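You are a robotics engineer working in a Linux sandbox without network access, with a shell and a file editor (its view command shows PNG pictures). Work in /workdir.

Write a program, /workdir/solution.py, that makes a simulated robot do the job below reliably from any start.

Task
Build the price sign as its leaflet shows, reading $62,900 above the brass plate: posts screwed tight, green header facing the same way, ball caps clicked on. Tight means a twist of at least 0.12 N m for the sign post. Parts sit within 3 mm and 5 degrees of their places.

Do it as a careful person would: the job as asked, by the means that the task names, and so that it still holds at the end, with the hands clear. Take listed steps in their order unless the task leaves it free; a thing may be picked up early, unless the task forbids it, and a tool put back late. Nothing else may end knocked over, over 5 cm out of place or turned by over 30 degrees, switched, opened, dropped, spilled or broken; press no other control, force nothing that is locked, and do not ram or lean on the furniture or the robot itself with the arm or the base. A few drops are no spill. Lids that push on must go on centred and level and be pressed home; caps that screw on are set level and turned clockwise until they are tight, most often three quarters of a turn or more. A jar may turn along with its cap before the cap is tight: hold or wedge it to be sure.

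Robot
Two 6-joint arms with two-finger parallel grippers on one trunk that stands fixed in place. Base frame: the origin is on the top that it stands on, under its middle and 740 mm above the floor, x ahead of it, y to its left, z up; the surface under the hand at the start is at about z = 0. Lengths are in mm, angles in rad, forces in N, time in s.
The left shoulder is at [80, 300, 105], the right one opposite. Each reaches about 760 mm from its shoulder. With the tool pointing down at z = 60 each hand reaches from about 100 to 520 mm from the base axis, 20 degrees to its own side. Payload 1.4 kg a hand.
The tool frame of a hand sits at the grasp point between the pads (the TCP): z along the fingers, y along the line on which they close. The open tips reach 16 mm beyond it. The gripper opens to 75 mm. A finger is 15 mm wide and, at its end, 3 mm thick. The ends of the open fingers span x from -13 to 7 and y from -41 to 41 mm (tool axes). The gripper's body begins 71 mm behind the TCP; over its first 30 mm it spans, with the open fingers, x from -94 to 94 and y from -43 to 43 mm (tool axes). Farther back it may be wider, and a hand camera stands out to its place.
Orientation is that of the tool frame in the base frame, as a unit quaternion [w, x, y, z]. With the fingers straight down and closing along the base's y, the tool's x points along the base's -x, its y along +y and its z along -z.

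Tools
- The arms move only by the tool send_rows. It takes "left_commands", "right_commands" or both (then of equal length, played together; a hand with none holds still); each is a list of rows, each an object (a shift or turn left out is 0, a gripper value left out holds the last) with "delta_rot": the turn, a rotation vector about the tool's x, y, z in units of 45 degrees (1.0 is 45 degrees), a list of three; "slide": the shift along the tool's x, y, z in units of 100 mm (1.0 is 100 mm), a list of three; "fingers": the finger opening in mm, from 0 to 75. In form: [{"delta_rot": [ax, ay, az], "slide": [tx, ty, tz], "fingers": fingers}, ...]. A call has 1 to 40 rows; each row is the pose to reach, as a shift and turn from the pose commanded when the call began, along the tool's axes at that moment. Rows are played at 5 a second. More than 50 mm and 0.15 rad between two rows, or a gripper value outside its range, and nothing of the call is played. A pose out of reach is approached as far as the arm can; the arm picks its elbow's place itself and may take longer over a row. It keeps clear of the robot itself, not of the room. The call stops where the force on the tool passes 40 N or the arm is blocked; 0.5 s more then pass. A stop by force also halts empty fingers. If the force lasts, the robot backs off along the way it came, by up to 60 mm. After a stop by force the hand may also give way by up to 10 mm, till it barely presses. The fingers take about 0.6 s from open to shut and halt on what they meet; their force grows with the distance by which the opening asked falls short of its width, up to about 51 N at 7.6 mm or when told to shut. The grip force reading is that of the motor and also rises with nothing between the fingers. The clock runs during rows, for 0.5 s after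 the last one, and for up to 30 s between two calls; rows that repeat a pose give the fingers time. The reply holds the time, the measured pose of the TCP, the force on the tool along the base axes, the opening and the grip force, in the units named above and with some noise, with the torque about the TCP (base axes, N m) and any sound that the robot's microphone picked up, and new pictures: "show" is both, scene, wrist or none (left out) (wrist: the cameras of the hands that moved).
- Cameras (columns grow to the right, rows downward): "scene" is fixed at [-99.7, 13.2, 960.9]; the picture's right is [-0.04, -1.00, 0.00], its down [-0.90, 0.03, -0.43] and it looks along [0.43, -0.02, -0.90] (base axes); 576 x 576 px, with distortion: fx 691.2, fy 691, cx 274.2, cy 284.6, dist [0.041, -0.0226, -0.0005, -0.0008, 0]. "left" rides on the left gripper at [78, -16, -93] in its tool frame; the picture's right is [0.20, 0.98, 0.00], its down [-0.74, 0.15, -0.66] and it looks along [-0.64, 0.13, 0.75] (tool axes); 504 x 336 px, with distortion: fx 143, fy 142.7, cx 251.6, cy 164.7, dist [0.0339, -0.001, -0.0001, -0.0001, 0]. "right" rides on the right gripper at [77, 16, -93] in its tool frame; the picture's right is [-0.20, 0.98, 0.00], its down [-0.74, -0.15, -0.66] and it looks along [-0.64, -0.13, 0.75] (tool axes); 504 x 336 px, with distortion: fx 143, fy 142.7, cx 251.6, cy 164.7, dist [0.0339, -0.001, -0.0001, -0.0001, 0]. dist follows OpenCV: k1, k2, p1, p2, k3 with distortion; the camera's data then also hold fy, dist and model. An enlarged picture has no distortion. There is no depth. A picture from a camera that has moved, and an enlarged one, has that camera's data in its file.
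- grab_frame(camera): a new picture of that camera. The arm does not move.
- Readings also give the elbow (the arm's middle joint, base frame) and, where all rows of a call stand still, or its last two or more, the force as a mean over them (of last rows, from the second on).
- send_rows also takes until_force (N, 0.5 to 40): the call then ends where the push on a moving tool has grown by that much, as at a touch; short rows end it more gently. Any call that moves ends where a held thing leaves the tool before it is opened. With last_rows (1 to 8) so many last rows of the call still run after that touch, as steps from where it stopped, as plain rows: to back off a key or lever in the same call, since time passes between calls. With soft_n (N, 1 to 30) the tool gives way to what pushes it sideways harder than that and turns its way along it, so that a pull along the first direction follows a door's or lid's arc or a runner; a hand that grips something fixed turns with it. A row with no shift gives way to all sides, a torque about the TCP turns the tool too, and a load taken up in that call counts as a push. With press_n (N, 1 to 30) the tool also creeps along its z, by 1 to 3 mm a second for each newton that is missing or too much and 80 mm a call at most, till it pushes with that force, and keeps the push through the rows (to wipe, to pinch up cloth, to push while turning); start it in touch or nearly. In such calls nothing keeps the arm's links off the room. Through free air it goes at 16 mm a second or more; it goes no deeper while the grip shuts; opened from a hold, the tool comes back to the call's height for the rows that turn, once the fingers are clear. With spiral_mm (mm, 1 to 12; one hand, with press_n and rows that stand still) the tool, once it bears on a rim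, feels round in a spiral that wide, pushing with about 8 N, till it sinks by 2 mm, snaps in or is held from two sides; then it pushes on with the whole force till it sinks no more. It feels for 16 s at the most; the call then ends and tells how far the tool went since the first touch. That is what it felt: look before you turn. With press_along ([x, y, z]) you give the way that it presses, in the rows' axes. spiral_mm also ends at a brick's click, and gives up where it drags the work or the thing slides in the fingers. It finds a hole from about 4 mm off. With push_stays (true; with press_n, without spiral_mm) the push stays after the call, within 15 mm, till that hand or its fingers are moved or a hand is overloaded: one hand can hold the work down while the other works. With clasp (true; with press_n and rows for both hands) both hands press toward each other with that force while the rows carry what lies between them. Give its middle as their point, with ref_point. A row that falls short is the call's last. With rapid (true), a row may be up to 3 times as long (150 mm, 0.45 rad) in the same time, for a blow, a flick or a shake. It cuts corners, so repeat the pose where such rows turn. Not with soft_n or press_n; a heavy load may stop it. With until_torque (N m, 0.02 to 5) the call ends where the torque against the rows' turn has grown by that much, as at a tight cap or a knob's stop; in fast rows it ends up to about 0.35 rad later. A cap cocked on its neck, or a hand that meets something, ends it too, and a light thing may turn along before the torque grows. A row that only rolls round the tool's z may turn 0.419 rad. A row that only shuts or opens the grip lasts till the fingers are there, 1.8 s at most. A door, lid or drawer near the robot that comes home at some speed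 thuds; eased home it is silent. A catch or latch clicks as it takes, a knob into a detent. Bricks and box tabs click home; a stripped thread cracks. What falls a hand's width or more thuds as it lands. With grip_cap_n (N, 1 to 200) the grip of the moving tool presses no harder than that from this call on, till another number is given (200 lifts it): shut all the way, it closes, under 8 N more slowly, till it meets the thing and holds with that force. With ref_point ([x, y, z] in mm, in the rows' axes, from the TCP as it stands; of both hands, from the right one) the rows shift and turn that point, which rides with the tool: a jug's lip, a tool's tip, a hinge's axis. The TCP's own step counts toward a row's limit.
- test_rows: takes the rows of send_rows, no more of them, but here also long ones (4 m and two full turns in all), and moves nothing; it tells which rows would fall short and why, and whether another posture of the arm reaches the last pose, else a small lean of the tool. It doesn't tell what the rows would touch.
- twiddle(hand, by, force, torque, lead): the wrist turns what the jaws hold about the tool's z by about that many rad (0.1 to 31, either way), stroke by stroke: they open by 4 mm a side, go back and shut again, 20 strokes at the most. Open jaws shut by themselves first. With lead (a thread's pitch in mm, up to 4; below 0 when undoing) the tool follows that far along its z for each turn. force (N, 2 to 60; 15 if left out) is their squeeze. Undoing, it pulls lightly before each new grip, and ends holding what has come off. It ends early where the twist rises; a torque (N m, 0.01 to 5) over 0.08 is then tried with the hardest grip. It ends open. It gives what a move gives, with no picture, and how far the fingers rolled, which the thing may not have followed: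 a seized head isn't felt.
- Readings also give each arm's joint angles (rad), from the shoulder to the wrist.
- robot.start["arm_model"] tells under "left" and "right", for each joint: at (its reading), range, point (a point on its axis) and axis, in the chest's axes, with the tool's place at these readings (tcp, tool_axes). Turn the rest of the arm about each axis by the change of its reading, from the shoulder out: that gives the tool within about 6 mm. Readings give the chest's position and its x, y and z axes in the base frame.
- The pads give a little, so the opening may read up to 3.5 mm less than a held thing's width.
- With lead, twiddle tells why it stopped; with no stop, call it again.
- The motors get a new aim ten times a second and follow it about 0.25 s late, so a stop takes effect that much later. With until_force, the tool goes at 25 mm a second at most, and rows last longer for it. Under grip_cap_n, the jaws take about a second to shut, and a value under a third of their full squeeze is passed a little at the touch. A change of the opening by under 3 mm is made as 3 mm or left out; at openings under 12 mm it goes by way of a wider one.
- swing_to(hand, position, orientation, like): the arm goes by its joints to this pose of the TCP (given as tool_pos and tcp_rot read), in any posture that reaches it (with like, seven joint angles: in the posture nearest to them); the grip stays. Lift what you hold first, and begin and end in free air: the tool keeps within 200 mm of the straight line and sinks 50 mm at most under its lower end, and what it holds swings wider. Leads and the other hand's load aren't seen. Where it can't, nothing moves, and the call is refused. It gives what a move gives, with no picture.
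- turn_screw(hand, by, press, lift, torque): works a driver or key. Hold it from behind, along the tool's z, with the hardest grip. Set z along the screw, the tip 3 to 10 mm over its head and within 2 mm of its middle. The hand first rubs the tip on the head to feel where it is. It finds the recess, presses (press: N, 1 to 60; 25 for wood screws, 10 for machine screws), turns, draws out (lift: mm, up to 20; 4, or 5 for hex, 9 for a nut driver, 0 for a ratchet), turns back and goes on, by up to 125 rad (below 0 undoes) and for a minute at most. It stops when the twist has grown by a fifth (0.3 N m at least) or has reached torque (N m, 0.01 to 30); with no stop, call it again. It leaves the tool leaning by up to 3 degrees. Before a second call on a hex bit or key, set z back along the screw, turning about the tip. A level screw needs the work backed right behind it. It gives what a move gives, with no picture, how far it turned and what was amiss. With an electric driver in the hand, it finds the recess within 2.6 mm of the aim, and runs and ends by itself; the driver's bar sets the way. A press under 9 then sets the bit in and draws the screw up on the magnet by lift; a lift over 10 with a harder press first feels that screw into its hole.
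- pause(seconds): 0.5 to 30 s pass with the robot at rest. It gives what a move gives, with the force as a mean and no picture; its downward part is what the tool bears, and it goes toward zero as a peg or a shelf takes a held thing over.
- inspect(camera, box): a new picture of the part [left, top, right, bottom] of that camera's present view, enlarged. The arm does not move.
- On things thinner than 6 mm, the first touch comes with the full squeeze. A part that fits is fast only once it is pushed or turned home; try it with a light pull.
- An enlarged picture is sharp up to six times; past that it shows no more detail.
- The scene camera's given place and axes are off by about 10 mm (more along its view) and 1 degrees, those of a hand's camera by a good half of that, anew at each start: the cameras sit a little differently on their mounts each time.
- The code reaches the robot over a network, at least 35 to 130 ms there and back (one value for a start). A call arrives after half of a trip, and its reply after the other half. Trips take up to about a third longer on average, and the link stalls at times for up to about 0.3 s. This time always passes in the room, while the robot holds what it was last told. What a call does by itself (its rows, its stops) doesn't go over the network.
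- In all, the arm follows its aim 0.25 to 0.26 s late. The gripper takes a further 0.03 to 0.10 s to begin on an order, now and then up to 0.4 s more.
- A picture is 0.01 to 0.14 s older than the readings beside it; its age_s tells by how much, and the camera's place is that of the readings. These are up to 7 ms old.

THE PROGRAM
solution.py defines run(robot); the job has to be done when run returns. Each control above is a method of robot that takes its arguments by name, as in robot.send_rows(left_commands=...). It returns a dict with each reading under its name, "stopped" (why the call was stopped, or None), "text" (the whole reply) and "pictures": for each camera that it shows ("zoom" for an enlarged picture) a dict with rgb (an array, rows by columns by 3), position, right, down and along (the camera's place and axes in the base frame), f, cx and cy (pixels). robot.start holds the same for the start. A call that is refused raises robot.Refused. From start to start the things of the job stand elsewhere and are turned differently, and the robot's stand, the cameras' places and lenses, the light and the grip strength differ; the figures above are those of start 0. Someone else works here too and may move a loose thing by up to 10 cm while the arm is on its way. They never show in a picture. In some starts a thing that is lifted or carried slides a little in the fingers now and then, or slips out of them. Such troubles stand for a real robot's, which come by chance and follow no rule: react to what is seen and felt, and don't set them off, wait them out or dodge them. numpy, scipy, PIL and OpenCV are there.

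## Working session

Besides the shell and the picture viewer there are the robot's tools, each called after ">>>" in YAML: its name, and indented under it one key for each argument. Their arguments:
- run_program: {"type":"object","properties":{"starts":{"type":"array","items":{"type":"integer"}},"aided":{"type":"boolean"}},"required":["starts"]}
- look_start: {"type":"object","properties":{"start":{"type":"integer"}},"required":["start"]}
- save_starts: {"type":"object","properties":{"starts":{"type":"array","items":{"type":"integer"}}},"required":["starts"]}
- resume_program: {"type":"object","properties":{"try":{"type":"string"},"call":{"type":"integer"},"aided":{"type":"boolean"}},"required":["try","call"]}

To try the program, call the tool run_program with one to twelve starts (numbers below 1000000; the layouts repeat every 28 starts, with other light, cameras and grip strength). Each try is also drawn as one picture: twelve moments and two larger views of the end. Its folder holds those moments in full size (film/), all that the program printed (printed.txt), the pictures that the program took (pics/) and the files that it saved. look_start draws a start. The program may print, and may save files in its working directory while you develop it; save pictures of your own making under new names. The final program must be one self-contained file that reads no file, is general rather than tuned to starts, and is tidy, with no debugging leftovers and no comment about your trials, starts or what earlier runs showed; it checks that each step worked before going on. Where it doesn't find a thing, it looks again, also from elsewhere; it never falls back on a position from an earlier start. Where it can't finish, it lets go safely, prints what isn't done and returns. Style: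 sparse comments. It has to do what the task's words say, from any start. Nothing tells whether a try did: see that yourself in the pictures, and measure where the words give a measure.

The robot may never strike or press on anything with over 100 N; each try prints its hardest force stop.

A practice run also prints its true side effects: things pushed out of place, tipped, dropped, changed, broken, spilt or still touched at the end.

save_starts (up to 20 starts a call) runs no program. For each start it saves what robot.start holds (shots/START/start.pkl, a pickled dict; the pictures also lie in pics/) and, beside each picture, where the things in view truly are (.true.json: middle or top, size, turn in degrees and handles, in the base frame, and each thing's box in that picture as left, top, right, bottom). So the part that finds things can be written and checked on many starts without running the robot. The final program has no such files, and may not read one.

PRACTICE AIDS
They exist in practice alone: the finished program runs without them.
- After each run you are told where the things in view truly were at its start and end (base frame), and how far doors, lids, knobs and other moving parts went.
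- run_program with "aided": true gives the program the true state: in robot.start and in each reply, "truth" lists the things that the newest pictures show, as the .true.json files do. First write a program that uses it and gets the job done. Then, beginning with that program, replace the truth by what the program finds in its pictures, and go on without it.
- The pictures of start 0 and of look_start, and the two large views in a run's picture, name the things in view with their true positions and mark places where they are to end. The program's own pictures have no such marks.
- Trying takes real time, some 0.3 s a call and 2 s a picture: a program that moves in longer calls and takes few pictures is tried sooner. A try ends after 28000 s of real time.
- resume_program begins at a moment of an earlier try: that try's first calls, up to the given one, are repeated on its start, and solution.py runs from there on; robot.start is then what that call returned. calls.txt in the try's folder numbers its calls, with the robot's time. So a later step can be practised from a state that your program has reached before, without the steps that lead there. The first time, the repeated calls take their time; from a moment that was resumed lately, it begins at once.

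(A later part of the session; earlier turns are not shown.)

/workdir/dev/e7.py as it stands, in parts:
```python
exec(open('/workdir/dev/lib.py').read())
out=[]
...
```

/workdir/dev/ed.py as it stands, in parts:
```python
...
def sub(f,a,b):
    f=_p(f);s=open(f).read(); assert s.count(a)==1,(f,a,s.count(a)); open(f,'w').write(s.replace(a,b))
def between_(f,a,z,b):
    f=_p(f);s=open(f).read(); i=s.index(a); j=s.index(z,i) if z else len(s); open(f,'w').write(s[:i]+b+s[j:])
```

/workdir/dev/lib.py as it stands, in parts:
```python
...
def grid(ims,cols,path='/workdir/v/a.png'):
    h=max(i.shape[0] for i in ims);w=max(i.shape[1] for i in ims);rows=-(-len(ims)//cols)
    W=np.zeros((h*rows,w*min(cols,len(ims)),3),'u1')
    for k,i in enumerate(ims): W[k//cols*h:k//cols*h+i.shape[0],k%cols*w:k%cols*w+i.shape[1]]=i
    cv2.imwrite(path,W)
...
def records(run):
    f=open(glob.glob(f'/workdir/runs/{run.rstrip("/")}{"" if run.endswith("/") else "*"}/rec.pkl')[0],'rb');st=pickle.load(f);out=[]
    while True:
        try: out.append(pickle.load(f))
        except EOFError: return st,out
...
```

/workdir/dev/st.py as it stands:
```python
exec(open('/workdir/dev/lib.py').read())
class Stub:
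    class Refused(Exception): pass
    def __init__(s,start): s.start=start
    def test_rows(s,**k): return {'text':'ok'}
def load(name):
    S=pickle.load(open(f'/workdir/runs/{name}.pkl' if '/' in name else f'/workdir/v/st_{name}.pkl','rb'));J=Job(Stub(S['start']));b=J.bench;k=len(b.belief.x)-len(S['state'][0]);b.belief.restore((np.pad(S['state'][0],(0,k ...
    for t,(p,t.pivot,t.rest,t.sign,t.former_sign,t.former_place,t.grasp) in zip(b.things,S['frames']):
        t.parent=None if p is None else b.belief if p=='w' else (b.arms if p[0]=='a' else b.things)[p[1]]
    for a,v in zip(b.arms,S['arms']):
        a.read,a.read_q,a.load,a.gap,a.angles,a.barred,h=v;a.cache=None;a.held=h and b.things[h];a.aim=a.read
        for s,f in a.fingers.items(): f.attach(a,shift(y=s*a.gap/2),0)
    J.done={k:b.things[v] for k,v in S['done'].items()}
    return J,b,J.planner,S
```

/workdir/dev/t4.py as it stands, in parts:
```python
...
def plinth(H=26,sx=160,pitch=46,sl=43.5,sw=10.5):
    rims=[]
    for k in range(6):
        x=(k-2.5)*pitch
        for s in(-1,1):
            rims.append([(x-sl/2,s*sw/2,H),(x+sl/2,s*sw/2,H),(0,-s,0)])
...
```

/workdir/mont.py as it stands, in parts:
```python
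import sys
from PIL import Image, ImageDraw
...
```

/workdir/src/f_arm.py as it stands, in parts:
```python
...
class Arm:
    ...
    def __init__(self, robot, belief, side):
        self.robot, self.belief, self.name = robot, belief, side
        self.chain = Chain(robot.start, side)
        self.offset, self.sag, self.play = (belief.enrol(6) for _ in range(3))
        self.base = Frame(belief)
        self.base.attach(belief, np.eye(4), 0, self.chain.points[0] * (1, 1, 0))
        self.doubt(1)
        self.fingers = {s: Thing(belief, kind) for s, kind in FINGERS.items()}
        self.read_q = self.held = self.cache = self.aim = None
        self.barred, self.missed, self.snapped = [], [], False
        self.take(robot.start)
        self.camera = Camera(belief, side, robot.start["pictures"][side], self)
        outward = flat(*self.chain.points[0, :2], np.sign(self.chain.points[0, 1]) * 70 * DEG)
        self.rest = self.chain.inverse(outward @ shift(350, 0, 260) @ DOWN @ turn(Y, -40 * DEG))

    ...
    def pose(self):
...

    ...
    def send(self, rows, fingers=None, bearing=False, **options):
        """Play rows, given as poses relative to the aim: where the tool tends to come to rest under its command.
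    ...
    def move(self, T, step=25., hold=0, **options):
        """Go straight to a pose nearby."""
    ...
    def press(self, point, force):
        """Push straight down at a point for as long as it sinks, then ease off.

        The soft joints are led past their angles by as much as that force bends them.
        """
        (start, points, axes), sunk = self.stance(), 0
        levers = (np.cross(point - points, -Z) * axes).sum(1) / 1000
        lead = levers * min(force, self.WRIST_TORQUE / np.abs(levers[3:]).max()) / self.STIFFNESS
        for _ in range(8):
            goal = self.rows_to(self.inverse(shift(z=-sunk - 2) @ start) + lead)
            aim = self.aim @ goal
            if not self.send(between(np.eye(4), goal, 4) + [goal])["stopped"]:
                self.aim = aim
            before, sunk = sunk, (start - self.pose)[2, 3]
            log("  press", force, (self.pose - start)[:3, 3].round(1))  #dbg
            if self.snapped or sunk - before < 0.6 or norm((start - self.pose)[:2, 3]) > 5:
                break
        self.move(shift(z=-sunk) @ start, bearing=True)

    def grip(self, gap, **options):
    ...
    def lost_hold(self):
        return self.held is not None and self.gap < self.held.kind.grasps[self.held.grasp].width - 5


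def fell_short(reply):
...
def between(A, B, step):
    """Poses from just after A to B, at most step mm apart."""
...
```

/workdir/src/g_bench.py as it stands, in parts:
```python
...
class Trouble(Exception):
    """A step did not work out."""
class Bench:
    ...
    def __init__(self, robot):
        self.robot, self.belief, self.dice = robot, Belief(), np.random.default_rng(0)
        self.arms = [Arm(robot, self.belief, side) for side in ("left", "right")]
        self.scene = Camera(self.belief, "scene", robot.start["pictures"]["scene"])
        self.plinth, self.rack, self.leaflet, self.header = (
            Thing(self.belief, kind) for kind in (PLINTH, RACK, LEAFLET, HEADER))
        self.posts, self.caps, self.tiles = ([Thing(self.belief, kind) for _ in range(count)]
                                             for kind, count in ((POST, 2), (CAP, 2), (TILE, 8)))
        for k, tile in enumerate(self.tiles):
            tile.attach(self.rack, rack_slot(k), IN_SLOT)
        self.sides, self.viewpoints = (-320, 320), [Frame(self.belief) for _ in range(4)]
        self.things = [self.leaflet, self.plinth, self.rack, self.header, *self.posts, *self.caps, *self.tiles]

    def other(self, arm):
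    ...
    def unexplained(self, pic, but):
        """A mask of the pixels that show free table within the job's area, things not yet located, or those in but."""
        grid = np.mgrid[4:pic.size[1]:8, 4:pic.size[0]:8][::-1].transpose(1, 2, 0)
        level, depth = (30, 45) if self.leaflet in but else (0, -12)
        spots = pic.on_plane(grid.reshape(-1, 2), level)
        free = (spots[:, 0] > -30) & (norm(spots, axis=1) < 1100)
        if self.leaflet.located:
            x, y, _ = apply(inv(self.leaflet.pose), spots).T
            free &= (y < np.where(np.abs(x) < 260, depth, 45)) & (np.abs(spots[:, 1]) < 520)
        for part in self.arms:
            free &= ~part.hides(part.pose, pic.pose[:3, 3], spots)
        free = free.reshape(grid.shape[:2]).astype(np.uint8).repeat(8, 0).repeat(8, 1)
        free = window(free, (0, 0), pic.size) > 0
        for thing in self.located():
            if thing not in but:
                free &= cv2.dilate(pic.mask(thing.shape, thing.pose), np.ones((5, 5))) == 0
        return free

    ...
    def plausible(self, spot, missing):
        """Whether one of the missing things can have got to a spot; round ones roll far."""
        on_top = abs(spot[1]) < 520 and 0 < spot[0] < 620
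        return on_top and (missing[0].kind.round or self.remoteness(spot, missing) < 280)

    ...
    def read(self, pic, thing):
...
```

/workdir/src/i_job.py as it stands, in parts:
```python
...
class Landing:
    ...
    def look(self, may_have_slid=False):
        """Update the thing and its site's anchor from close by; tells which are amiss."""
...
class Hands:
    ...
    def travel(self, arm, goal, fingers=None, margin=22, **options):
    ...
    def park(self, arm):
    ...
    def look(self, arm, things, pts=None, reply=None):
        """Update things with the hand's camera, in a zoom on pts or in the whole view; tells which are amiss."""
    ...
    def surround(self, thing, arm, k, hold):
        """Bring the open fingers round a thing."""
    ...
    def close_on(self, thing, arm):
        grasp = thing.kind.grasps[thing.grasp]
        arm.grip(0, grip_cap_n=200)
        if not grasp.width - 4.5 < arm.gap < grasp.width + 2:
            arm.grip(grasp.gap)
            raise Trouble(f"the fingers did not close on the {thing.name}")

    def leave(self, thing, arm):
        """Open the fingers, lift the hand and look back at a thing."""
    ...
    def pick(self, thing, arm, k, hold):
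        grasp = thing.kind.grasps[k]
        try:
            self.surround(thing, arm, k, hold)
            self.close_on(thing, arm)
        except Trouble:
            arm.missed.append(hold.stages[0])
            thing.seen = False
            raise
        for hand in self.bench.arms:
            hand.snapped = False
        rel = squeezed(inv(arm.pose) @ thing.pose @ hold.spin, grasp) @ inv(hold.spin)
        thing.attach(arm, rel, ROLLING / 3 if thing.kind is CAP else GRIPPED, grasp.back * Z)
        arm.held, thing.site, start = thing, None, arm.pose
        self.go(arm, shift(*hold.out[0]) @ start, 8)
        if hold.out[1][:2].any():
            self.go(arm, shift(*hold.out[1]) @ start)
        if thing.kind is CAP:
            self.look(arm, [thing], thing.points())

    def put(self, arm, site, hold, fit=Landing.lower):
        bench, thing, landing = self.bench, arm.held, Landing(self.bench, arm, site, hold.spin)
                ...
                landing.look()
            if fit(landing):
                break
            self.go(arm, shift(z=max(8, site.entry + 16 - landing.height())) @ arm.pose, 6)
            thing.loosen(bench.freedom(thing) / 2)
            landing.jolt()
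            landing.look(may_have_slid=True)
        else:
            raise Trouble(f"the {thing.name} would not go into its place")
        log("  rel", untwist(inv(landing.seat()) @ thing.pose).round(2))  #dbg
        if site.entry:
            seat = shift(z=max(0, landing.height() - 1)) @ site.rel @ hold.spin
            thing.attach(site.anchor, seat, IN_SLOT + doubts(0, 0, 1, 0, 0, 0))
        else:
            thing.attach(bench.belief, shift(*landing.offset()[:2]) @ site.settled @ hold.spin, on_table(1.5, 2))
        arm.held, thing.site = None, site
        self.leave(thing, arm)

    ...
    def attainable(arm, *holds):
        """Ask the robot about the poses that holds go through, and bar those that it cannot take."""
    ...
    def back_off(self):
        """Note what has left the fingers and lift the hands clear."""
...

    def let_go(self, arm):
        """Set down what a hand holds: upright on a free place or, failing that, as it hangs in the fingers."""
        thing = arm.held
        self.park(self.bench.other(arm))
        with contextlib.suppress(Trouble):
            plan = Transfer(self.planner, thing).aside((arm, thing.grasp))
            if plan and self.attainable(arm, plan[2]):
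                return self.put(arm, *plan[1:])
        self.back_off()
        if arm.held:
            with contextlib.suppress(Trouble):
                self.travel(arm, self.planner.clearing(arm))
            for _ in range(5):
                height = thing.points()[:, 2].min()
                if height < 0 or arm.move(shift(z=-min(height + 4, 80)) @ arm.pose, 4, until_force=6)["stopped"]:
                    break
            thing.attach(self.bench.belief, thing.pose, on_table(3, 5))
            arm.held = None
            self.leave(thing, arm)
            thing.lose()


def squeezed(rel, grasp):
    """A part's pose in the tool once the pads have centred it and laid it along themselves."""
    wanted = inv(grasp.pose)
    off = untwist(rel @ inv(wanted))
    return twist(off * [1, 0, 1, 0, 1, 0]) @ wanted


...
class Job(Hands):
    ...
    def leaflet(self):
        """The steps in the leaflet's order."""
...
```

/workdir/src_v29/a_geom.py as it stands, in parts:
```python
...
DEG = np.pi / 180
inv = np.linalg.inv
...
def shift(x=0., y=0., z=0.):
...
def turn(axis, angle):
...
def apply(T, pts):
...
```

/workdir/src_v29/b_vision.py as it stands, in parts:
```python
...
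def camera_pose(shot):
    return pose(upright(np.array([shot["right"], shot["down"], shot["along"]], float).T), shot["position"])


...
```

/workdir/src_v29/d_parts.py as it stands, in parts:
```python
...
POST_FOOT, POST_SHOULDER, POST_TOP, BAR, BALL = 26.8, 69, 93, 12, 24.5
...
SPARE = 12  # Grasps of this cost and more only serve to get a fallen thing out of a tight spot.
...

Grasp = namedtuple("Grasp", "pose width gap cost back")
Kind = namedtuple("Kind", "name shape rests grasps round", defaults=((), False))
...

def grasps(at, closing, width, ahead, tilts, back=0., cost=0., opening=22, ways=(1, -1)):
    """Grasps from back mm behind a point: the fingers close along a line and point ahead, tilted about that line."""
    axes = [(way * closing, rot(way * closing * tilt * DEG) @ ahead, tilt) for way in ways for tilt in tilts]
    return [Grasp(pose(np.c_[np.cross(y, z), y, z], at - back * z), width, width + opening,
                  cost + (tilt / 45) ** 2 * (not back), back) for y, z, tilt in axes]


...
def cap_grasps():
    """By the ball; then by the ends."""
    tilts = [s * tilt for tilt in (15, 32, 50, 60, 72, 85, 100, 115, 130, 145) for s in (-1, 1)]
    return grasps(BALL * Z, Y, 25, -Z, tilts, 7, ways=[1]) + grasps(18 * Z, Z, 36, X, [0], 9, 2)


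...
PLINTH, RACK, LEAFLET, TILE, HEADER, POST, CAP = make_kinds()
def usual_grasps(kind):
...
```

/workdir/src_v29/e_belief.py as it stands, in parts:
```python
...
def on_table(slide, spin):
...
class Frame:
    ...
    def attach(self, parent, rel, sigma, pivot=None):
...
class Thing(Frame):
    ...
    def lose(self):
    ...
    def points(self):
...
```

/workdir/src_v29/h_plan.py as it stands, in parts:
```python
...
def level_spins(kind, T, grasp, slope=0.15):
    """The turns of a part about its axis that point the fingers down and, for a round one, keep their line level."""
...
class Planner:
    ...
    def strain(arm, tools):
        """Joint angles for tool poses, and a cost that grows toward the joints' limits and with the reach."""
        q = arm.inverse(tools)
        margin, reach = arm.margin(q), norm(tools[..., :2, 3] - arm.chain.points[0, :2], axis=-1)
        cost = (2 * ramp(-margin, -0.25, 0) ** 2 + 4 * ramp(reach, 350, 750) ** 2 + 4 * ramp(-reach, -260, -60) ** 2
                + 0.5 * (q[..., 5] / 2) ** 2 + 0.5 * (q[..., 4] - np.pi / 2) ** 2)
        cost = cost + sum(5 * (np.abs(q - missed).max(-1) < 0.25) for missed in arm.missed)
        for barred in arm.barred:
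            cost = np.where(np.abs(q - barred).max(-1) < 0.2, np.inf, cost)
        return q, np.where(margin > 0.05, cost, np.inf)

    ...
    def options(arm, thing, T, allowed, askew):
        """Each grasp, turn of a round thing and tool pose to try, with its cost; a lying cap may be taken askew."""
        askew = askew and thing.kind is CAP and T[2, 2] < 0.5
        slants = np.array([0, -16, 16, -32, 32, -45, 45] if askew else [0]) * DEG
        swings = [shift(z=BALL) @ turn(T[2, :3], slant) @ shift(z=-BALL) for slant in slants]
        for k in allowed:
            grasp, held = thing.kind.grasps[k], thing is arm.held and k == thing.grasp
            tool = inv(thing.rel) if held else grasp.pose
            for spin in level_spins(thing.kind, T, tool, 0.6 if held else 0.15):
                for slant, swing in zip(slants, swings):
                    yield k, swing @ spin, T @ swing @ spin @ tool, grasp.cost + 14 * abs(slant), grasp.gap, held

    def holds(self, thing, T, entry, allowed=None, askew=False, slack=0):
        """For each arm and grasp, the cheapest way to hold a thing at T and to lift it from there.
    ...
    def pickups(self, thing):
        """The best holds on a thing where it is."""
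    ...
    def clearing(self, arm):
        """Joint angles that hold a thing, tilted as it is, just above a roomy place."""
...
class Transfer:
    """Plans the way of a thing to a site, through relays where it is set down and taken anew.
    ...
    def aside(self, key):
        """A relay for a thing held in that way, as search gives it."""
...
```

```bash
cd /workdir && sed -n '1980,2022p' runs/030_start259/log.txt | cut -c1-300; grep -c "out of reach" runs/0{28,29,30}_*/log.txt
```

```text
  left [ 2.08  1.47 13.23  0.28] [-0.8 -0.7  2.3]
   #748 send_rows right hand out of reach, approached as far as the arm can: row 3 (row 3: the arm would meet the robot's body; short by 3.0 mm and 0.017 rad) right joints allow a turn about the tool's z of: [2.443, -1.396]
  right 5 rows {} at [ 233.2 -171.4  147.4] F [1.9 0.5 3.8] M [0.04 0.04 0.04] gap 23.0 None 903.0
  press 6 [-0.  -0.1 -0.5]
   #749 send_rows right joints allow a turn about the tool's z of: [2.443, -1.396]
  right 1 rows {} at [ 234.7 -171.1  151.8] F [-0.4  0.5  1.6] M [ 0.    0.   -0.05] gap 23.0 None 903.9
  left [ 4.1   1.92 17.33  0.41] [-1.2 -2.   3.9]
   #750 send_rows right joints allow a turn about the tool's z of: [2.443, -1.571]
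  right 7 rows {} at [ 232.  -171.7  154.6] F [-0.7 -1.   0.3] M [-0.01  0.05  0.  ] gap 23.0 None 905.9
   #751 send_rows right joints allow a turn about the tool's z of: [2.443, -1.571]
  right 4 rows {} at [ 228.8 -173.1  148.4] F [ 1.  -1.5 -0.5] M [ 0.03 -0.05  0.05] gap 23.0 None 907.2
  press 6 [-3.2 -1.4 -6.1]
   #752 send_rows right hand out of reach, approached as far as the arm can: row 2 (row 2: the arm would meet the robot's body; short by 6.0 mm and 0.0 rad) right joints allow a turn about the tool's z of: [2.443, -1.571]
  right 3 rows {} at [ 228.7 -173.   148.6] F [ 0.8 -0.6 -0.6] M [ 0.03 -0.03  0.03] gap 23.0 None 908.2
  press 6 [-3.3 -1.3 -6. ]
   #753 send_rows right joints allow a turn about the tool's z of: [2.443, -1.571]
  right 1 rows {} at [ 233.1 -172.   158.9] F [-1.  -0.9 -0.4] M [-0.01  0.05 -0.05] gap 23.0 None 909.0
  left [ 1.95  0.79 24.24  0.34] [-0.6 -1.   1.7]
   #754 send_rows right joints allow a turn about the tool's z of: [2.443, -1.745]
  right 7 rows {} at [ 231.5 -172.2  168.5] F [ 0.7 -1.7  1.9] M [-0.03  0.05  0.02] gap 23.0 None 910.9
   #755 send_rows right joints allow a turn about the tool's z of: [2.443, -1.745]
  right 3 rows {} at [ 226.9 -173.9  166.9] F [ 0.3 -1.  -1.5] M [ 0.01 -0.04  0.  ] gap 23.0 None 912.1
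  press 6 [-4.5 -1.7 -1.6]
   #756 send_rows right joints allow a turn about the tool's z of: [2.443, -1.745]
  right 2 rows {} at [ 226.9 -174.8  165.7] F [-0.2 -0.2  1.3] M [-0.03  0.    0.01] gap 23.0 None 913.0
  press 6 [-4.6 -2.6 -2.8]
   #757 send_rows right joints allow a turn about the tool's z of: [2.443, -1.92]
  right 1 rows {} at [ 231.2 -173.3  176.4] F [0.6 0.9 1.2] M [-0.02  0.06 -0.03] gap 23.0 None 913.9
  left [-0.12 -0.56 41.68 -0.05] [ 0.1 -0.3 -0.5]
   #758 send_rows right joints allow a turn about the tool's z of: [2.443, -1.92]
  right 7 rows {} at [ 230.6 -170.9  186.1] F [0.5 0.1 1.4] M [0.   0.04 0.05] gap 23.0 None 915.9
   #759 send_rows right joints allow a turn about the tool's z of: [2.443, -1.92]
  right 3 rows {} at [ 226.6 -173.3  184.5] F [-1.1  0.9 -1.6] M [ 0.04 -0.02 -0.01] gap 23.0 None 917.0
  press 6 [-4.  -2.3 -1.6]
   #760 send_rows right joints allow a turn about the tool's z of: [2.443, -1.92]
  right 2 rows {} at [ 226.3 -173.4  183.7] F [-0.1 -1.   1.2] M [ 0.01  0.01 -0.01] gap 23.0 None 918.0
  press 6 [-4.3 -2.4 -2.4]
   #761 send_rows right joints allow a turn about the tool's z of: [2.443, -1.92]
  right 2 rows {} at [ 226.4 -173.8  182.3] F [0.2 0.6 1.2] M [ 0.01  0.   -0.04] gap 23.0 None 919.0
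  press 6 [-4.2 -2.8 -3.8]
   #762 send_rows right joints allow a turn about the tool's z of: [2.443, -1.92]
  right 1 rows {} at [ 230.8 -171.9  192. ] F [-1.1  2.  -3.4] M [-0.02  0.03 -0.04] gap 23.0 None 919.7
  left [-0.67  0.72 57.27  0.19] [-0.   1.   0.1]
runs/028_start196/log.txt:1
runs/028_start197/log.txt:0
runs/028_start199/log.txt:0
runs/028_start205/log.txt:1
runs/028_start208/log.txt:0
runs/028_start216/log.txt:1
runs/028_start218/log.txt:0
runs/028_start220/log.txt:2
runs/029_start226/log.txt:0
runs/029_start230/log.txt:0
runs/029_start232/log.txt:0
runs/029_start235/log.txt:0
runs/029_start238/log.txt:1
runs/029_start243/log.txt:0
runs/029_start247/log.txt:1
runs/029_start249/log.txt:0
runs/030_start256/log.txt:0
runs/030_start257/log.txt:0
runs/030_start259/log.txt:8
runs/030_start262/log.txt:0
runs/030_start265/log.txt:2
runs/030_start267/log.txt:0
```

```bash
cd /workdir && export OMP_NUM_THREADS=1 OPENBLAS_NUM_THREADS=1 && sed -n '30,80p' dev/lib.py; ls runs/030_start262/pics | tail -5; ls runs/030_start262/pics | wc -l; grep -n "large leaflet" runs/03*/log.txt runs/029*/log.txt | awk '!s[$1]++' | cut -c1-150 | awk -F: '!s[$1]++'; sed -n '1727,1760p' runs/030_start262/log.txt | cut -c1-200
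```

```text
def records(run):
    f=open(glob.glob(f'/workdir/runs/{run.rstrip("/")}{"" if run.endswith("/") else "*"}/rec.pkl')[0],'rb');st=pickle.load(f);out=[]
    while True:
        try: out.append(pickle.load(f))
        except EOFError: return st,out
def readpose(r,side): return pose(Rotation.from_quat(np.roll(r[side+'_tcp_rot'],-1)).as_matrix(),r[side+'_tool_pos'])
993_left.png
995_left.json
995_left.png
998_left.json
998_left.png
546
runs/030_start256/log.txt:10:large leaflet 36713 0.5 [510. -23.   0.] -88
runs/030_start257/log.txt:10:large leaflet 31282 0.5 [530. -45.   0.] -92
runs/030_start259/log.txt:10:large leaflet 35487 0.56 [498.  13.   0.] -93
runs/030_start262/log.txt:10:large leaflet 25582 0.64 [558.  12.   0.] -89
runs/030_start265/log.txt:10:large leaflet 27783 0.67 [462.  13.   0.] -91
runs/030_start267/log.txt:10:large leaflet 27747 0.65 [532. -24.   0.] -92
runs/029_start226/log.txt:10:large leaflet 28050 0.57 [508.  21.   0.] -91
runs/029_start230/log.txt:10:large leaflet 25674 0.62 [551. -26.   0.] -91
runs/029_start232/log.txt:10:large leaflet 30869 0.68 [506.  13.   0.] -91
runs/029_start235/log.txt:10:large leaflet 21207 0.4 [532.  29.   0.] -89
runs/029_start238/log.txt:10:large leaflet 25390 0.44 [512. -19.   0.] -90
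runs/029_start243/log.txt:10:large leaflet 28304 0.49 [501. -63.   0.] -95
runs/029_start247/log.txt:10:large leaflet 25729 0.45 [526. -10.   0.] -90
runs/029_start249/log.txt:10:large leaflet 26674 0.61 [517. -45.   0.] -96
PUT cap right [ 246.1 -121.8  107.8]
  route 4 5 lack 0 ends [14.5 15.7]
   #653 send_rows right joints allow a turn about the tool's z of: [2.793, -1.396] heard: thud stopped in row 12 (right hand): the held thing left the tool; the commanded pose is now the measured one
  right 21 rows {'show': 'wrist'} at [ 422.1 -194.7  203.8] F [1.4 0.6 1.6] M [-0.05  0.    0.01] gap 0.0 stopped in row 12 (right hand): the held thing left the tool; the commanded pose is now the me
TROUBLE the right arm was stopped: stopped in row 12 (right hand): the held thing left the tool; the commanded pose is now the measured one #1
   #654 pause 
DROPPED cap
  route 4 5 lack 0 ends [69.2 76.7]
   #655 send_rows right joints allow a turn about the tool's z of: [2.094, -2.094]
  right 22 rows {} at [ 178.1 -629.8  262.3] F [ 1.   0.2 -2. ] M [-0.08 -0.01  0.07] gap 0.0 None 831.9
slid plinth [0. 0. 0.]
  saw {'plinth': 0.69}
  snap 177 scene
slid rack [0. 0. 0.]
  saw {'rack': 0.96}
  snap 178 scene
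   #659 test_rows every row is in reach
  route 5 368 lack 5.5 ends [77.1 91.6]
   #660 send_rows right joints allow a turn about the tool's z of: [0.175, -4.189]
  right 24 rows {'show': 'wrist'} at [ 326.9 -263.   216.9] F [-0.1 -2.5  1.3] M [0.02 0.02 0.  ] gap 0.0 None 841.1
  saw {'plinth': 0.48, 'rack': 0.89, 'post': 0.8, 'header': 0.62}
  snap 179 right
   #661 test_rows every row is in reach
  route 4 5 lack 0 ends [91.2 91.8]
   #662 send_rows right joints allow a turn about the tool's z of: [0.0, -4.363]
  right 3 rows {'show': 'wrist'} at [ 311.3 -240.2  211.2] F [ 0.2 -1.5  2.3] M [0.06 0.02 0.04] gap 0.0 None 842.8
  saw {'plinth': 0.64, 'rack': 0.99, 'post': 0.78, 'header': 0.31}
  saw {'plinth': 0.64, 'rack': 0.98, 'post': 0.81}
  snap 180 right
  route 4 5 lack 0 ends [91.9 76.8]
   #663 send_rows right joints allow a turn about the tool's z of: [2.094, -2.094]
  right 16 rows {} at [ 176.9 -629.   265.8] F [-0.6  1.3 -1.3] M [-0.02 -0.03 -0.03] gap 0.0 None 847.0
   #664 test_rows every row is in reach
  route 5 351 lack 4.7 ends [77.3 91.8]
```

```bash
cd /workdir && ls runs/030_start262/pics | grep -E "^(65[5-9]|6[6-9][0-9]|70[0-9])_.*png" | tr '\n' ' '; python3 mont.py v/a.png 3 576 runs/030_start262/pics/656_scene.png $(ls runs/030_start262/pics/6[6-9]*_right.png | head -7) runs/030_start265/pics/000_scene.png
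```

```text
658_left.png 660_zoom.png 662_zoom.png 664_zoom.png 674_zoom.png 677_zoom.png 690_right.png 692_zoom.png 694_zoom.png 698_zoom.png 703_right.png 706_scene.png 707_zoom.png 708_zoom.png Traceback (most recent call last):
  File "/workdir/mont.py", line 14, in <module>
    mont(sys.argv[4:],sys.argv[1],int(sys.argv[2]),int(sys.argv[3]) or None)
    ~~~~^^^^^^^^^^^^^^^^^^^^^^^^^^^^^^^^^^^^^^^^^^^^^^^^^^^^^^^^^^^^^^^^^^^^
  File "/workdir/mont.py", line 4, in mont
    ims=[Image.open(f).convert('RGB') for f in files]
         ~~~~~~~~~~^^^
    fp = builtins.open(filename, "rb")
FileNotFoundError: [Errno 2] No such file or directory: 'runs/030_start262/pics/656_scene.png'
```

View /workdir/v/a.png

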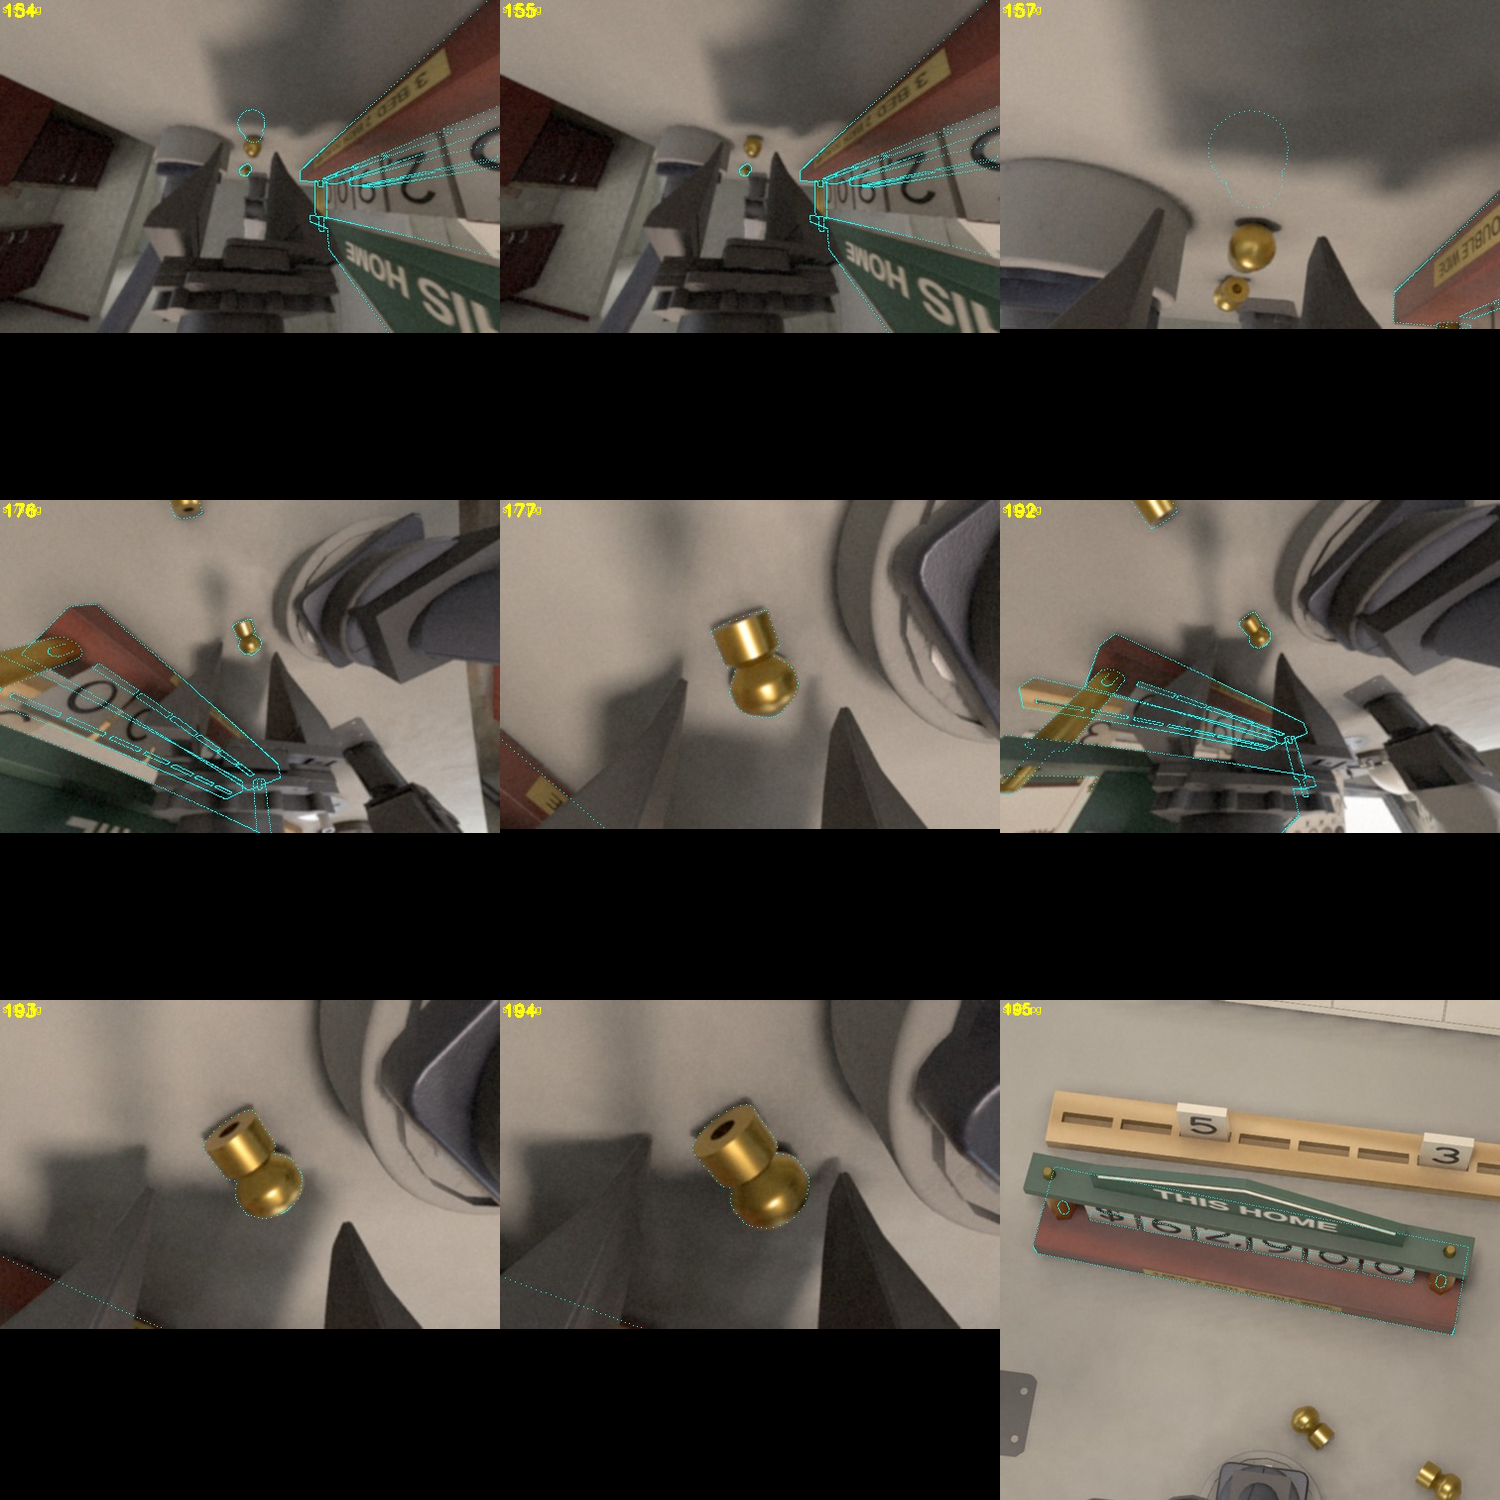

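```bash
cd /workdir && export OMP_NUM_THREADS=1 OPENBLAS_NUM_THREADS=1 && cat > dev/e11.py <<'E'
exec(open('/workdir/dev/lib.py').read())
ims=[]
for run,f in (('030_start262','706_scene'),('030_start265','000_scene'),('030_start259','000_scene'),('030_start257','000_scene')):
    p=f'/workdir/runs/{run}/pics/{f}'
    try: c=json.load(open(p+'.json'))
    except FileNotFoundError:
        p=sorted(glob.glob(f'/workdir/runs/{run}/pics/*_scene.png'))[0][:-4]
        try: c=json.load(open(p+'.json'))
        except FileNotFoundError: c=None
    st,_=records(run); c=st['pictures']['scene']
    im=cv2.imread(p+'.png'); im=cv2.resize((255*(im/255)**.75).astype('u1'),None,fx=1.3,fy=1.3)
    R=np.array([c['right'],c['down'],c['along']]);o=np.array(c['position'])
    for x in range(0,801,100):
        for y in range(-500,501,100):
            q=R@(np.array([x,y,0])-o);u=(q[:2]/q[2]*c['f']+[c['cx'],c['cy']])*1.3
            cv2.circle(im,tuple(u.astype(int).tolist()),2,(0,255,0),-1)
            if y in(-400,400) : cv2.putText(im,f'{x},{y}',tuple(u.astype(int).tolist()),0,.35,(0,255,255))
    ims.append(im)
grid(ims,2)
E
python3 dev/e11.py
```

```text
(no output)
```

View /workdir/v/a.png

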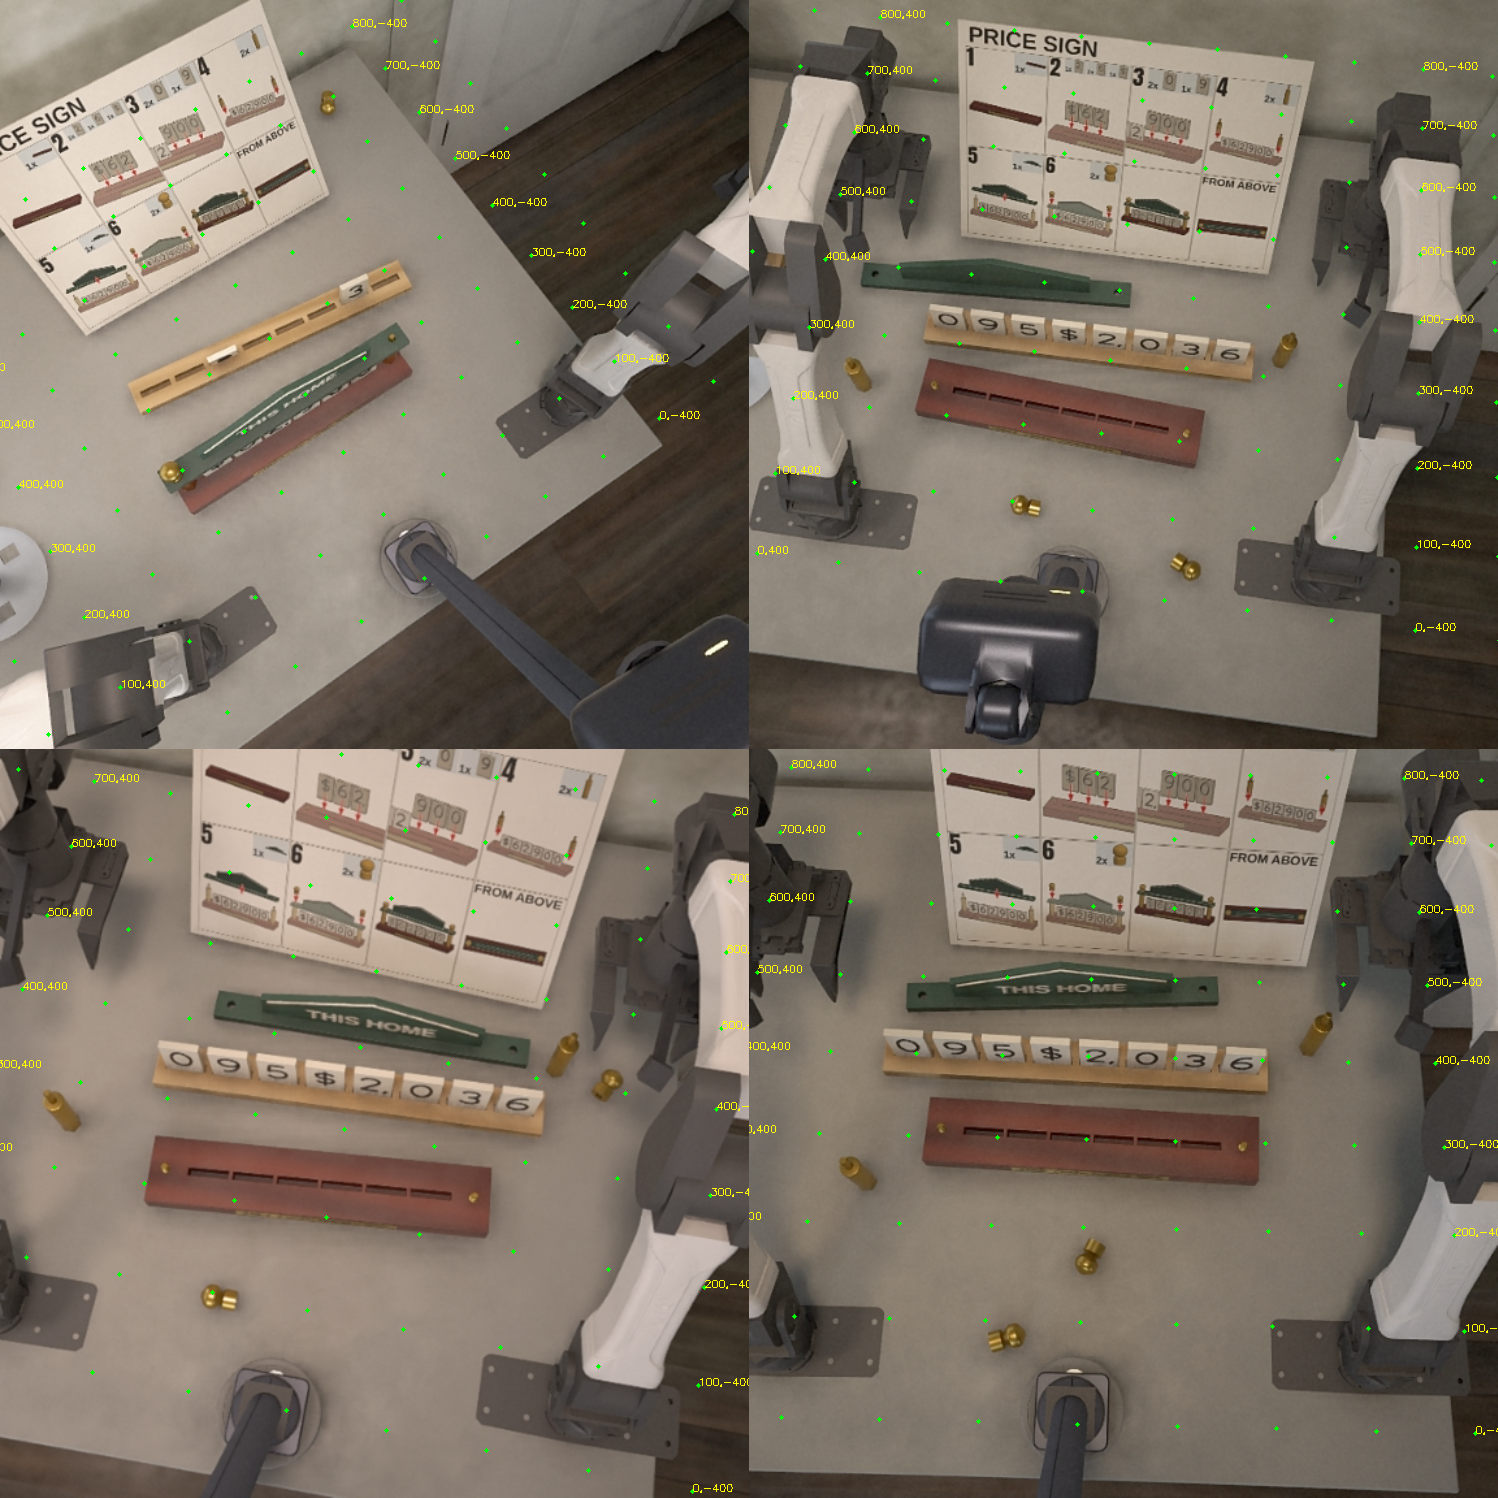

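```bash
cd /workdir && cp -r src src_v30 && python3 - <<'E'
exec(open('/workdir/dev/ed.py').read())
# search area
sub('g_bench', """            x, y, _ = apply(inv(self.leaflet.pose), spots).T
            free &= (y < np.where(np.abs(x) < 260, depth, 45)) & (np.abs(spots[:, 1]) < 520)
""", """            x, y, _ = apply(inv(self.leaflet.pose), spots).T
            rolled = any(thing.kind.round and thing.former_place is not None for thing in self.things)
            beside = np.abs(x) > (230 + np.maximum(y, 0) / 6 if rolled else 260)
            free &= (y < np.where(beside, 170 if rolled else 45, depth)) & (np.abs(spots[:, 1]) < 520)
""")
sub('g_bench', "0 < spot[0] < 620", "0 < spot[0] < 740")
# press
sub('f_arm', """            aim = self.aim @ goal
            if not self.send(between(np.eye(4), goal, 4) + [goal])["stopped"]:
                self.aim = aim
""", """            aim, reply = self.aim @ goal, self.send(between(np.eye(4), goal, 4) + [goal])
            if not (reply["stopped"] or fell_short(reply)):
                self.aim = aim
""")
sub('f_arm', """        return self.held is not None and self.gap < self.held.kind.grasps[self.held.grasp].width - 5
""", """        return self.held is not None and self.gap < self.least_gap
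""")
sub('f_arm', """        self.barred, self.missed, self.snapped = [], [], False
""", """        self.barred, self.missed, self.snapped, self.least_gap = [], [], False, 0
""")
# bars
sub('h_plan', """        cost = cost + sum(5 * (np.abs(q - missed).max(-1) < 0.25) for missed in arm.missed)
        for barred in arm.barred:
            cost = np.where(np.abs(q - barred).max(-1) < 0.2, np.inf, cost)
""", """        for failures, span, toll in ((arm.missed, 0.25, 5), (arm.barred, 0.2, 15), (arm.barred, 0.07, np.inf)):
            cost = cost + sum(np.where(np.abs(q - failure).max(-1) < span, toll, 0) for failure in failures)
""")
sub('h_plan', """        slants = np.array([0, -16, 16, -32, 32, -45, 45] if askew else [0]) * DEG
        swings = [shift(z=BALL) @ turn(T[2, :3], slant) @ shift(z=-BALL) for slant in slants]
        for k in allowed:
            grasp, held = thing.kind.grasps[k], thing is arm.held and k == thing.grasp
            tool = inv(thing.rel) if held else grasp.pose
            for spin in level_spins(thing.kind, T, tool, 0.6 if held else 0.15):
                for slant, swing in zip(slants, swings):
""", """        for k in allowed:
            grasp, held = thing.kind.grasps[k], thing is arm.held and k == thing.grasp
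            tool, centre = inv(thing.rel) if held else grasp.pose, apply(grasp.pose, grasp.back * Z)
            slants = np.array(grasp.slants if askew else [0]) * DEG
            swings = [shift(*centre) @ turn(T[2, :3], slant) @ shift(*-centre) for slant in slants]
            for spin in level_spins(thing.kind, T, tool, 0.6 if held else 0.15):
                for slant, swing in zip(slants, swings):
""")
sub('h_plan', """        askew = askew and thing.kind is CAP and T[2, 2] < 0.5
""", """        askew = askew and T[2, 2] < 0.5
""")
sub('d_parts', """Grasp = namedtuple("Grasp", "pose width gap cost back")""", """Grasp = namedtuple("Grasp", "pose width gap cost back slants")""")
sub('d_parts', """def grasps(at, closing, width, ahead, tilts, back=0., cost=0., opening=22, ways=(1, -1)):
    \"\"\"Grasps from back mm behind a point: the fingers close along a line and point ahead, tilted about that line.\"\"\"
""", """def grasps(at, closing, width, ahead, tilts, back=0., cost=0., opening=22, ways=(1, -1), slants=(0,)):
    \"\"\"Grasps from back mm behind a point: the fingers close along a line and point ahead, tilted about that line.

    On a lying part they may also be turned about the vertical by one of the slants.
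    \"\"\"
""")
sub('d_parts', "* (not back), back) for y, z, tilt in axes]", "* (not back), back, slants) for y, z, tilt in axes]")
sub('d_parts', """    \"\"\"By the ball; then by the ends.\"\"\"
    tilts = [s * tilt for tilt in (15, 32, 50, 60, 72, 85, 100, 115, 130, 145) for s in (-1, 1)]
    return grasps(BALL * Z, Y, 25, -Z, tilts, 7, ways=[1]) + grasps(18 * Z, Z, 36, X, [0], 9, 2)
""", """    \"\"\"By the ball and by the ends; then both in finer steps and with less opening, for tight spots.\"\"\"
    tilts = [s * tilt for tilt in (15, 32, 50, 60, 72, 85, 100, 115, 130, 145) for s in (-1, 1)]
    finer = [s * tilt for tilt in range(37, 140, 6) for s in (-1, 1)]
    return (grasps(BALL * Z, Y, 25, -Z, tilts, 7, 0, 22, [1], (0, -16, 16, -32, 32, -45, 45))
            + grasps(18 * Z, Z, 36, X, [0], 9, 2, slants=(0, -16, 16))
            + grasps(BALL * Z, Y, 25, -Z, finer, 8, SPARE, 14, [1], range(-35, 36, 7))
            + grasps(18 * Z, Z, 36, X, (-5, 0, 5), 9, SPARE, 12, slants=range(-63, 64, 7)))
""")
E
sed -n '/^def run/,$p' src/i_job.py >/dev/null; grep -n "least_gap\|lost_hold" src/*.py dev/*.py; grep -n "def apply" -A4 src/a_geom.py
```

```text
src/f_arm.py:20:        self.barred, self.missed, self.snapped, self.least_gap = [], [], False, 0
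src/f_arm.py:225:    def lost_hold(self):
src/f_arm.py:226:        return self.held is not None and self.gap < self.least_gap
src/i_job.py:61:        if self.arm.lost_hold():
src/i_job.py:392:            if arm.lost_hold():
80:def apply(T, pts):
81-    return np.asarray(pts) @ T[:3, :3].T + T[:3, 3]
82-
83-
84:def apply_each(poses, pts):
85-    return pts @ np.swapaxes(poses[..., :3, :3], -1, -2) + poses[..., None, :3, 3]
86-
87-
88-def yaw_of(T):
```

```bash
cd /workdir && python3 - <<'E'
exec(open('/workdir/dev/ed.py').read())
sub('i_job', """        grasp = thing.kind.grasps[thing.grasp]
        arm.grip(0, grip_cap_n=200)
        if not grasp.width - 4.5 < arm.gap < grasp.width + 2:
            arm.grip(grasp.gap)
            raise Trouble(f"the fingers did not close on the {thing.name}")
""", """        \"\"\"Shut the fingers; tells whether the thing lies in them as planned, which a loose cap need not.\"\"\"
        grasp = thing.kind.grasps[thing.grasp]
        arm.grip(0, grip_cap_n=200)
        as_planned = grasp.width - 4.5 < arm.gap < grasp.width + 2
        if not (as_planned or thing.kind is CAP and thing.parent is self.bench.belief and arm.gap > 15):
            arm.grip(grasp.gap)
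            raise Trouble(f"the fingers did not close on the {thing.name}")
        arm.least_gap = grasp.width - 5 if as_planned else 10
        return as_planned
""")
sub('i_job', """            self.surround(thing, arm, k, hold)
            self.close_on(thing, arm)
        except Trouble:""", """            self.surround(thing, arm, k, hold)
            as_planned = self.close_on(thing, arm)
        except Trouble:""")
sub('i_job', """        if thing.kind is CAP:
            self.look(arm, [thing], thing.points())

    def put""", """        if not as_planned:
            self.set_down(arm)
            raise Trouble(f"the {thing.name} turned in the fingers")
        if thing.kind is CAP:
            self.look(arm, [thing], thing.points())

    def put""")
sub('i_job', """        else:
            raise Trouble(f"the {thing.name} would not go into its place")
""", """        else:
            arm.missed.append(hold.stages[0])
            raise Trouble(f"the {thing.name} would not go into its place")
""")
between_('i_job', "    def let_go(self, arm):", "def squeezed(", '''    def set_down(self, arm):
        """Lower a held thing on to a roomy place, as it hangs in the fingers; it then has to be found anew."""
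        thing = arm.held
        with contextlib.suppress(Trouble):
            self.travel(arm, self.planner.clearing(arm))
        for _ in range(5):
            height = thing.points()[:, 2].min()
            if height < 0 or arm.move(shift(z=-min(height + 4, 80)) @ arm.pose, 4, until_force=6)["stopped"]:
                break
        thing.attach(self.bench.belief, thing.pose, on_table(3, 5))
        arm.held = None
        self.leave(thing, arm)
        thing.lose()

    def let_go(self, arm):
        """Put what a hand holds aside, upright if that can be done."""
        self.park(self.bench.other(arm))
        with contextlib.suppress(Trouble):
            plan = Transfer(self.planner, arm.held).aside((arm, arm.held.grasp))
            if plan and self.attainable(arm, plan[2]):
                return self.put(arm, *plan[1:])
        self.back_off()
        if arm.held:
            self.set_down(arm)


''')
E
grep -n "def squeezed" -B6 -A2 src/i_job.py
export OMP_NUM_THREADS=1 OPENBLAS_NUM_THREADS=1; cat > dev/e12.py <<'E'
exec(open('/workdir/dev/st.py').read())
J,b,P,S=load(sys.argv[1])
for a in b.arms: a.barred=[]
c=[c for c in b.caps if c.parent is b.belief][-1]
rng=np.random.default_rng(0)
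px=b.plinth.pose[0,3]
usual=usual_grasps(CAP)
t0=time.time();n=0
for x in (68,80,95,px-75,px-62,px-50):
    row=[]
    for y in (-90,-45,0,45,90):
        ok=0;u=0
        for yaw in (10,100,200,320):
            if np.hypot(x,y)<70: continue
            c.attach(b.belief,shift(x,y)@turn(Z,yaw*DEG)@CAP.rests[0][0]@shift(z=-18),on_table(1,1))
            h=P.pickups(c);n+=1;ok+=bool(h);u+=any(k in usual for _,k in h)
        row.append(f'{u}/{ok}')
    print(round(x),row,flush=True)
print((time.time()-t0)/n)
E
python3 dev/e12.py 030_start265/st5
```

```text
427-                return self.put(arm, *plan[1:])
428-        self.back_off()
429-        if arm.held:
430-            self.set_down(arm)
431-
432-
433:def squeezed(rel, grasp):
434-    """A part's pose in the tool once the pads have centred it and laid it along themselves."""
435-    wanted = inv(grasp.pose)
68 ['4/4', '3/4', '0/0', '4/4', '4/4']
80 ['4/4', '3/4', '0/1', '4/4', '4/4']
95 ['4/4', '4/4', '2/4', '4/4', '4/4']
143 ['4/4', '4/4', '4/4', '4/4', '4/4']
156 ['0/1', '1/2', '1/3', '3/4', '4/4']
168 ['0/1', '0/0', '0/1', '0/1', '1/3']
1.602172183579412
```

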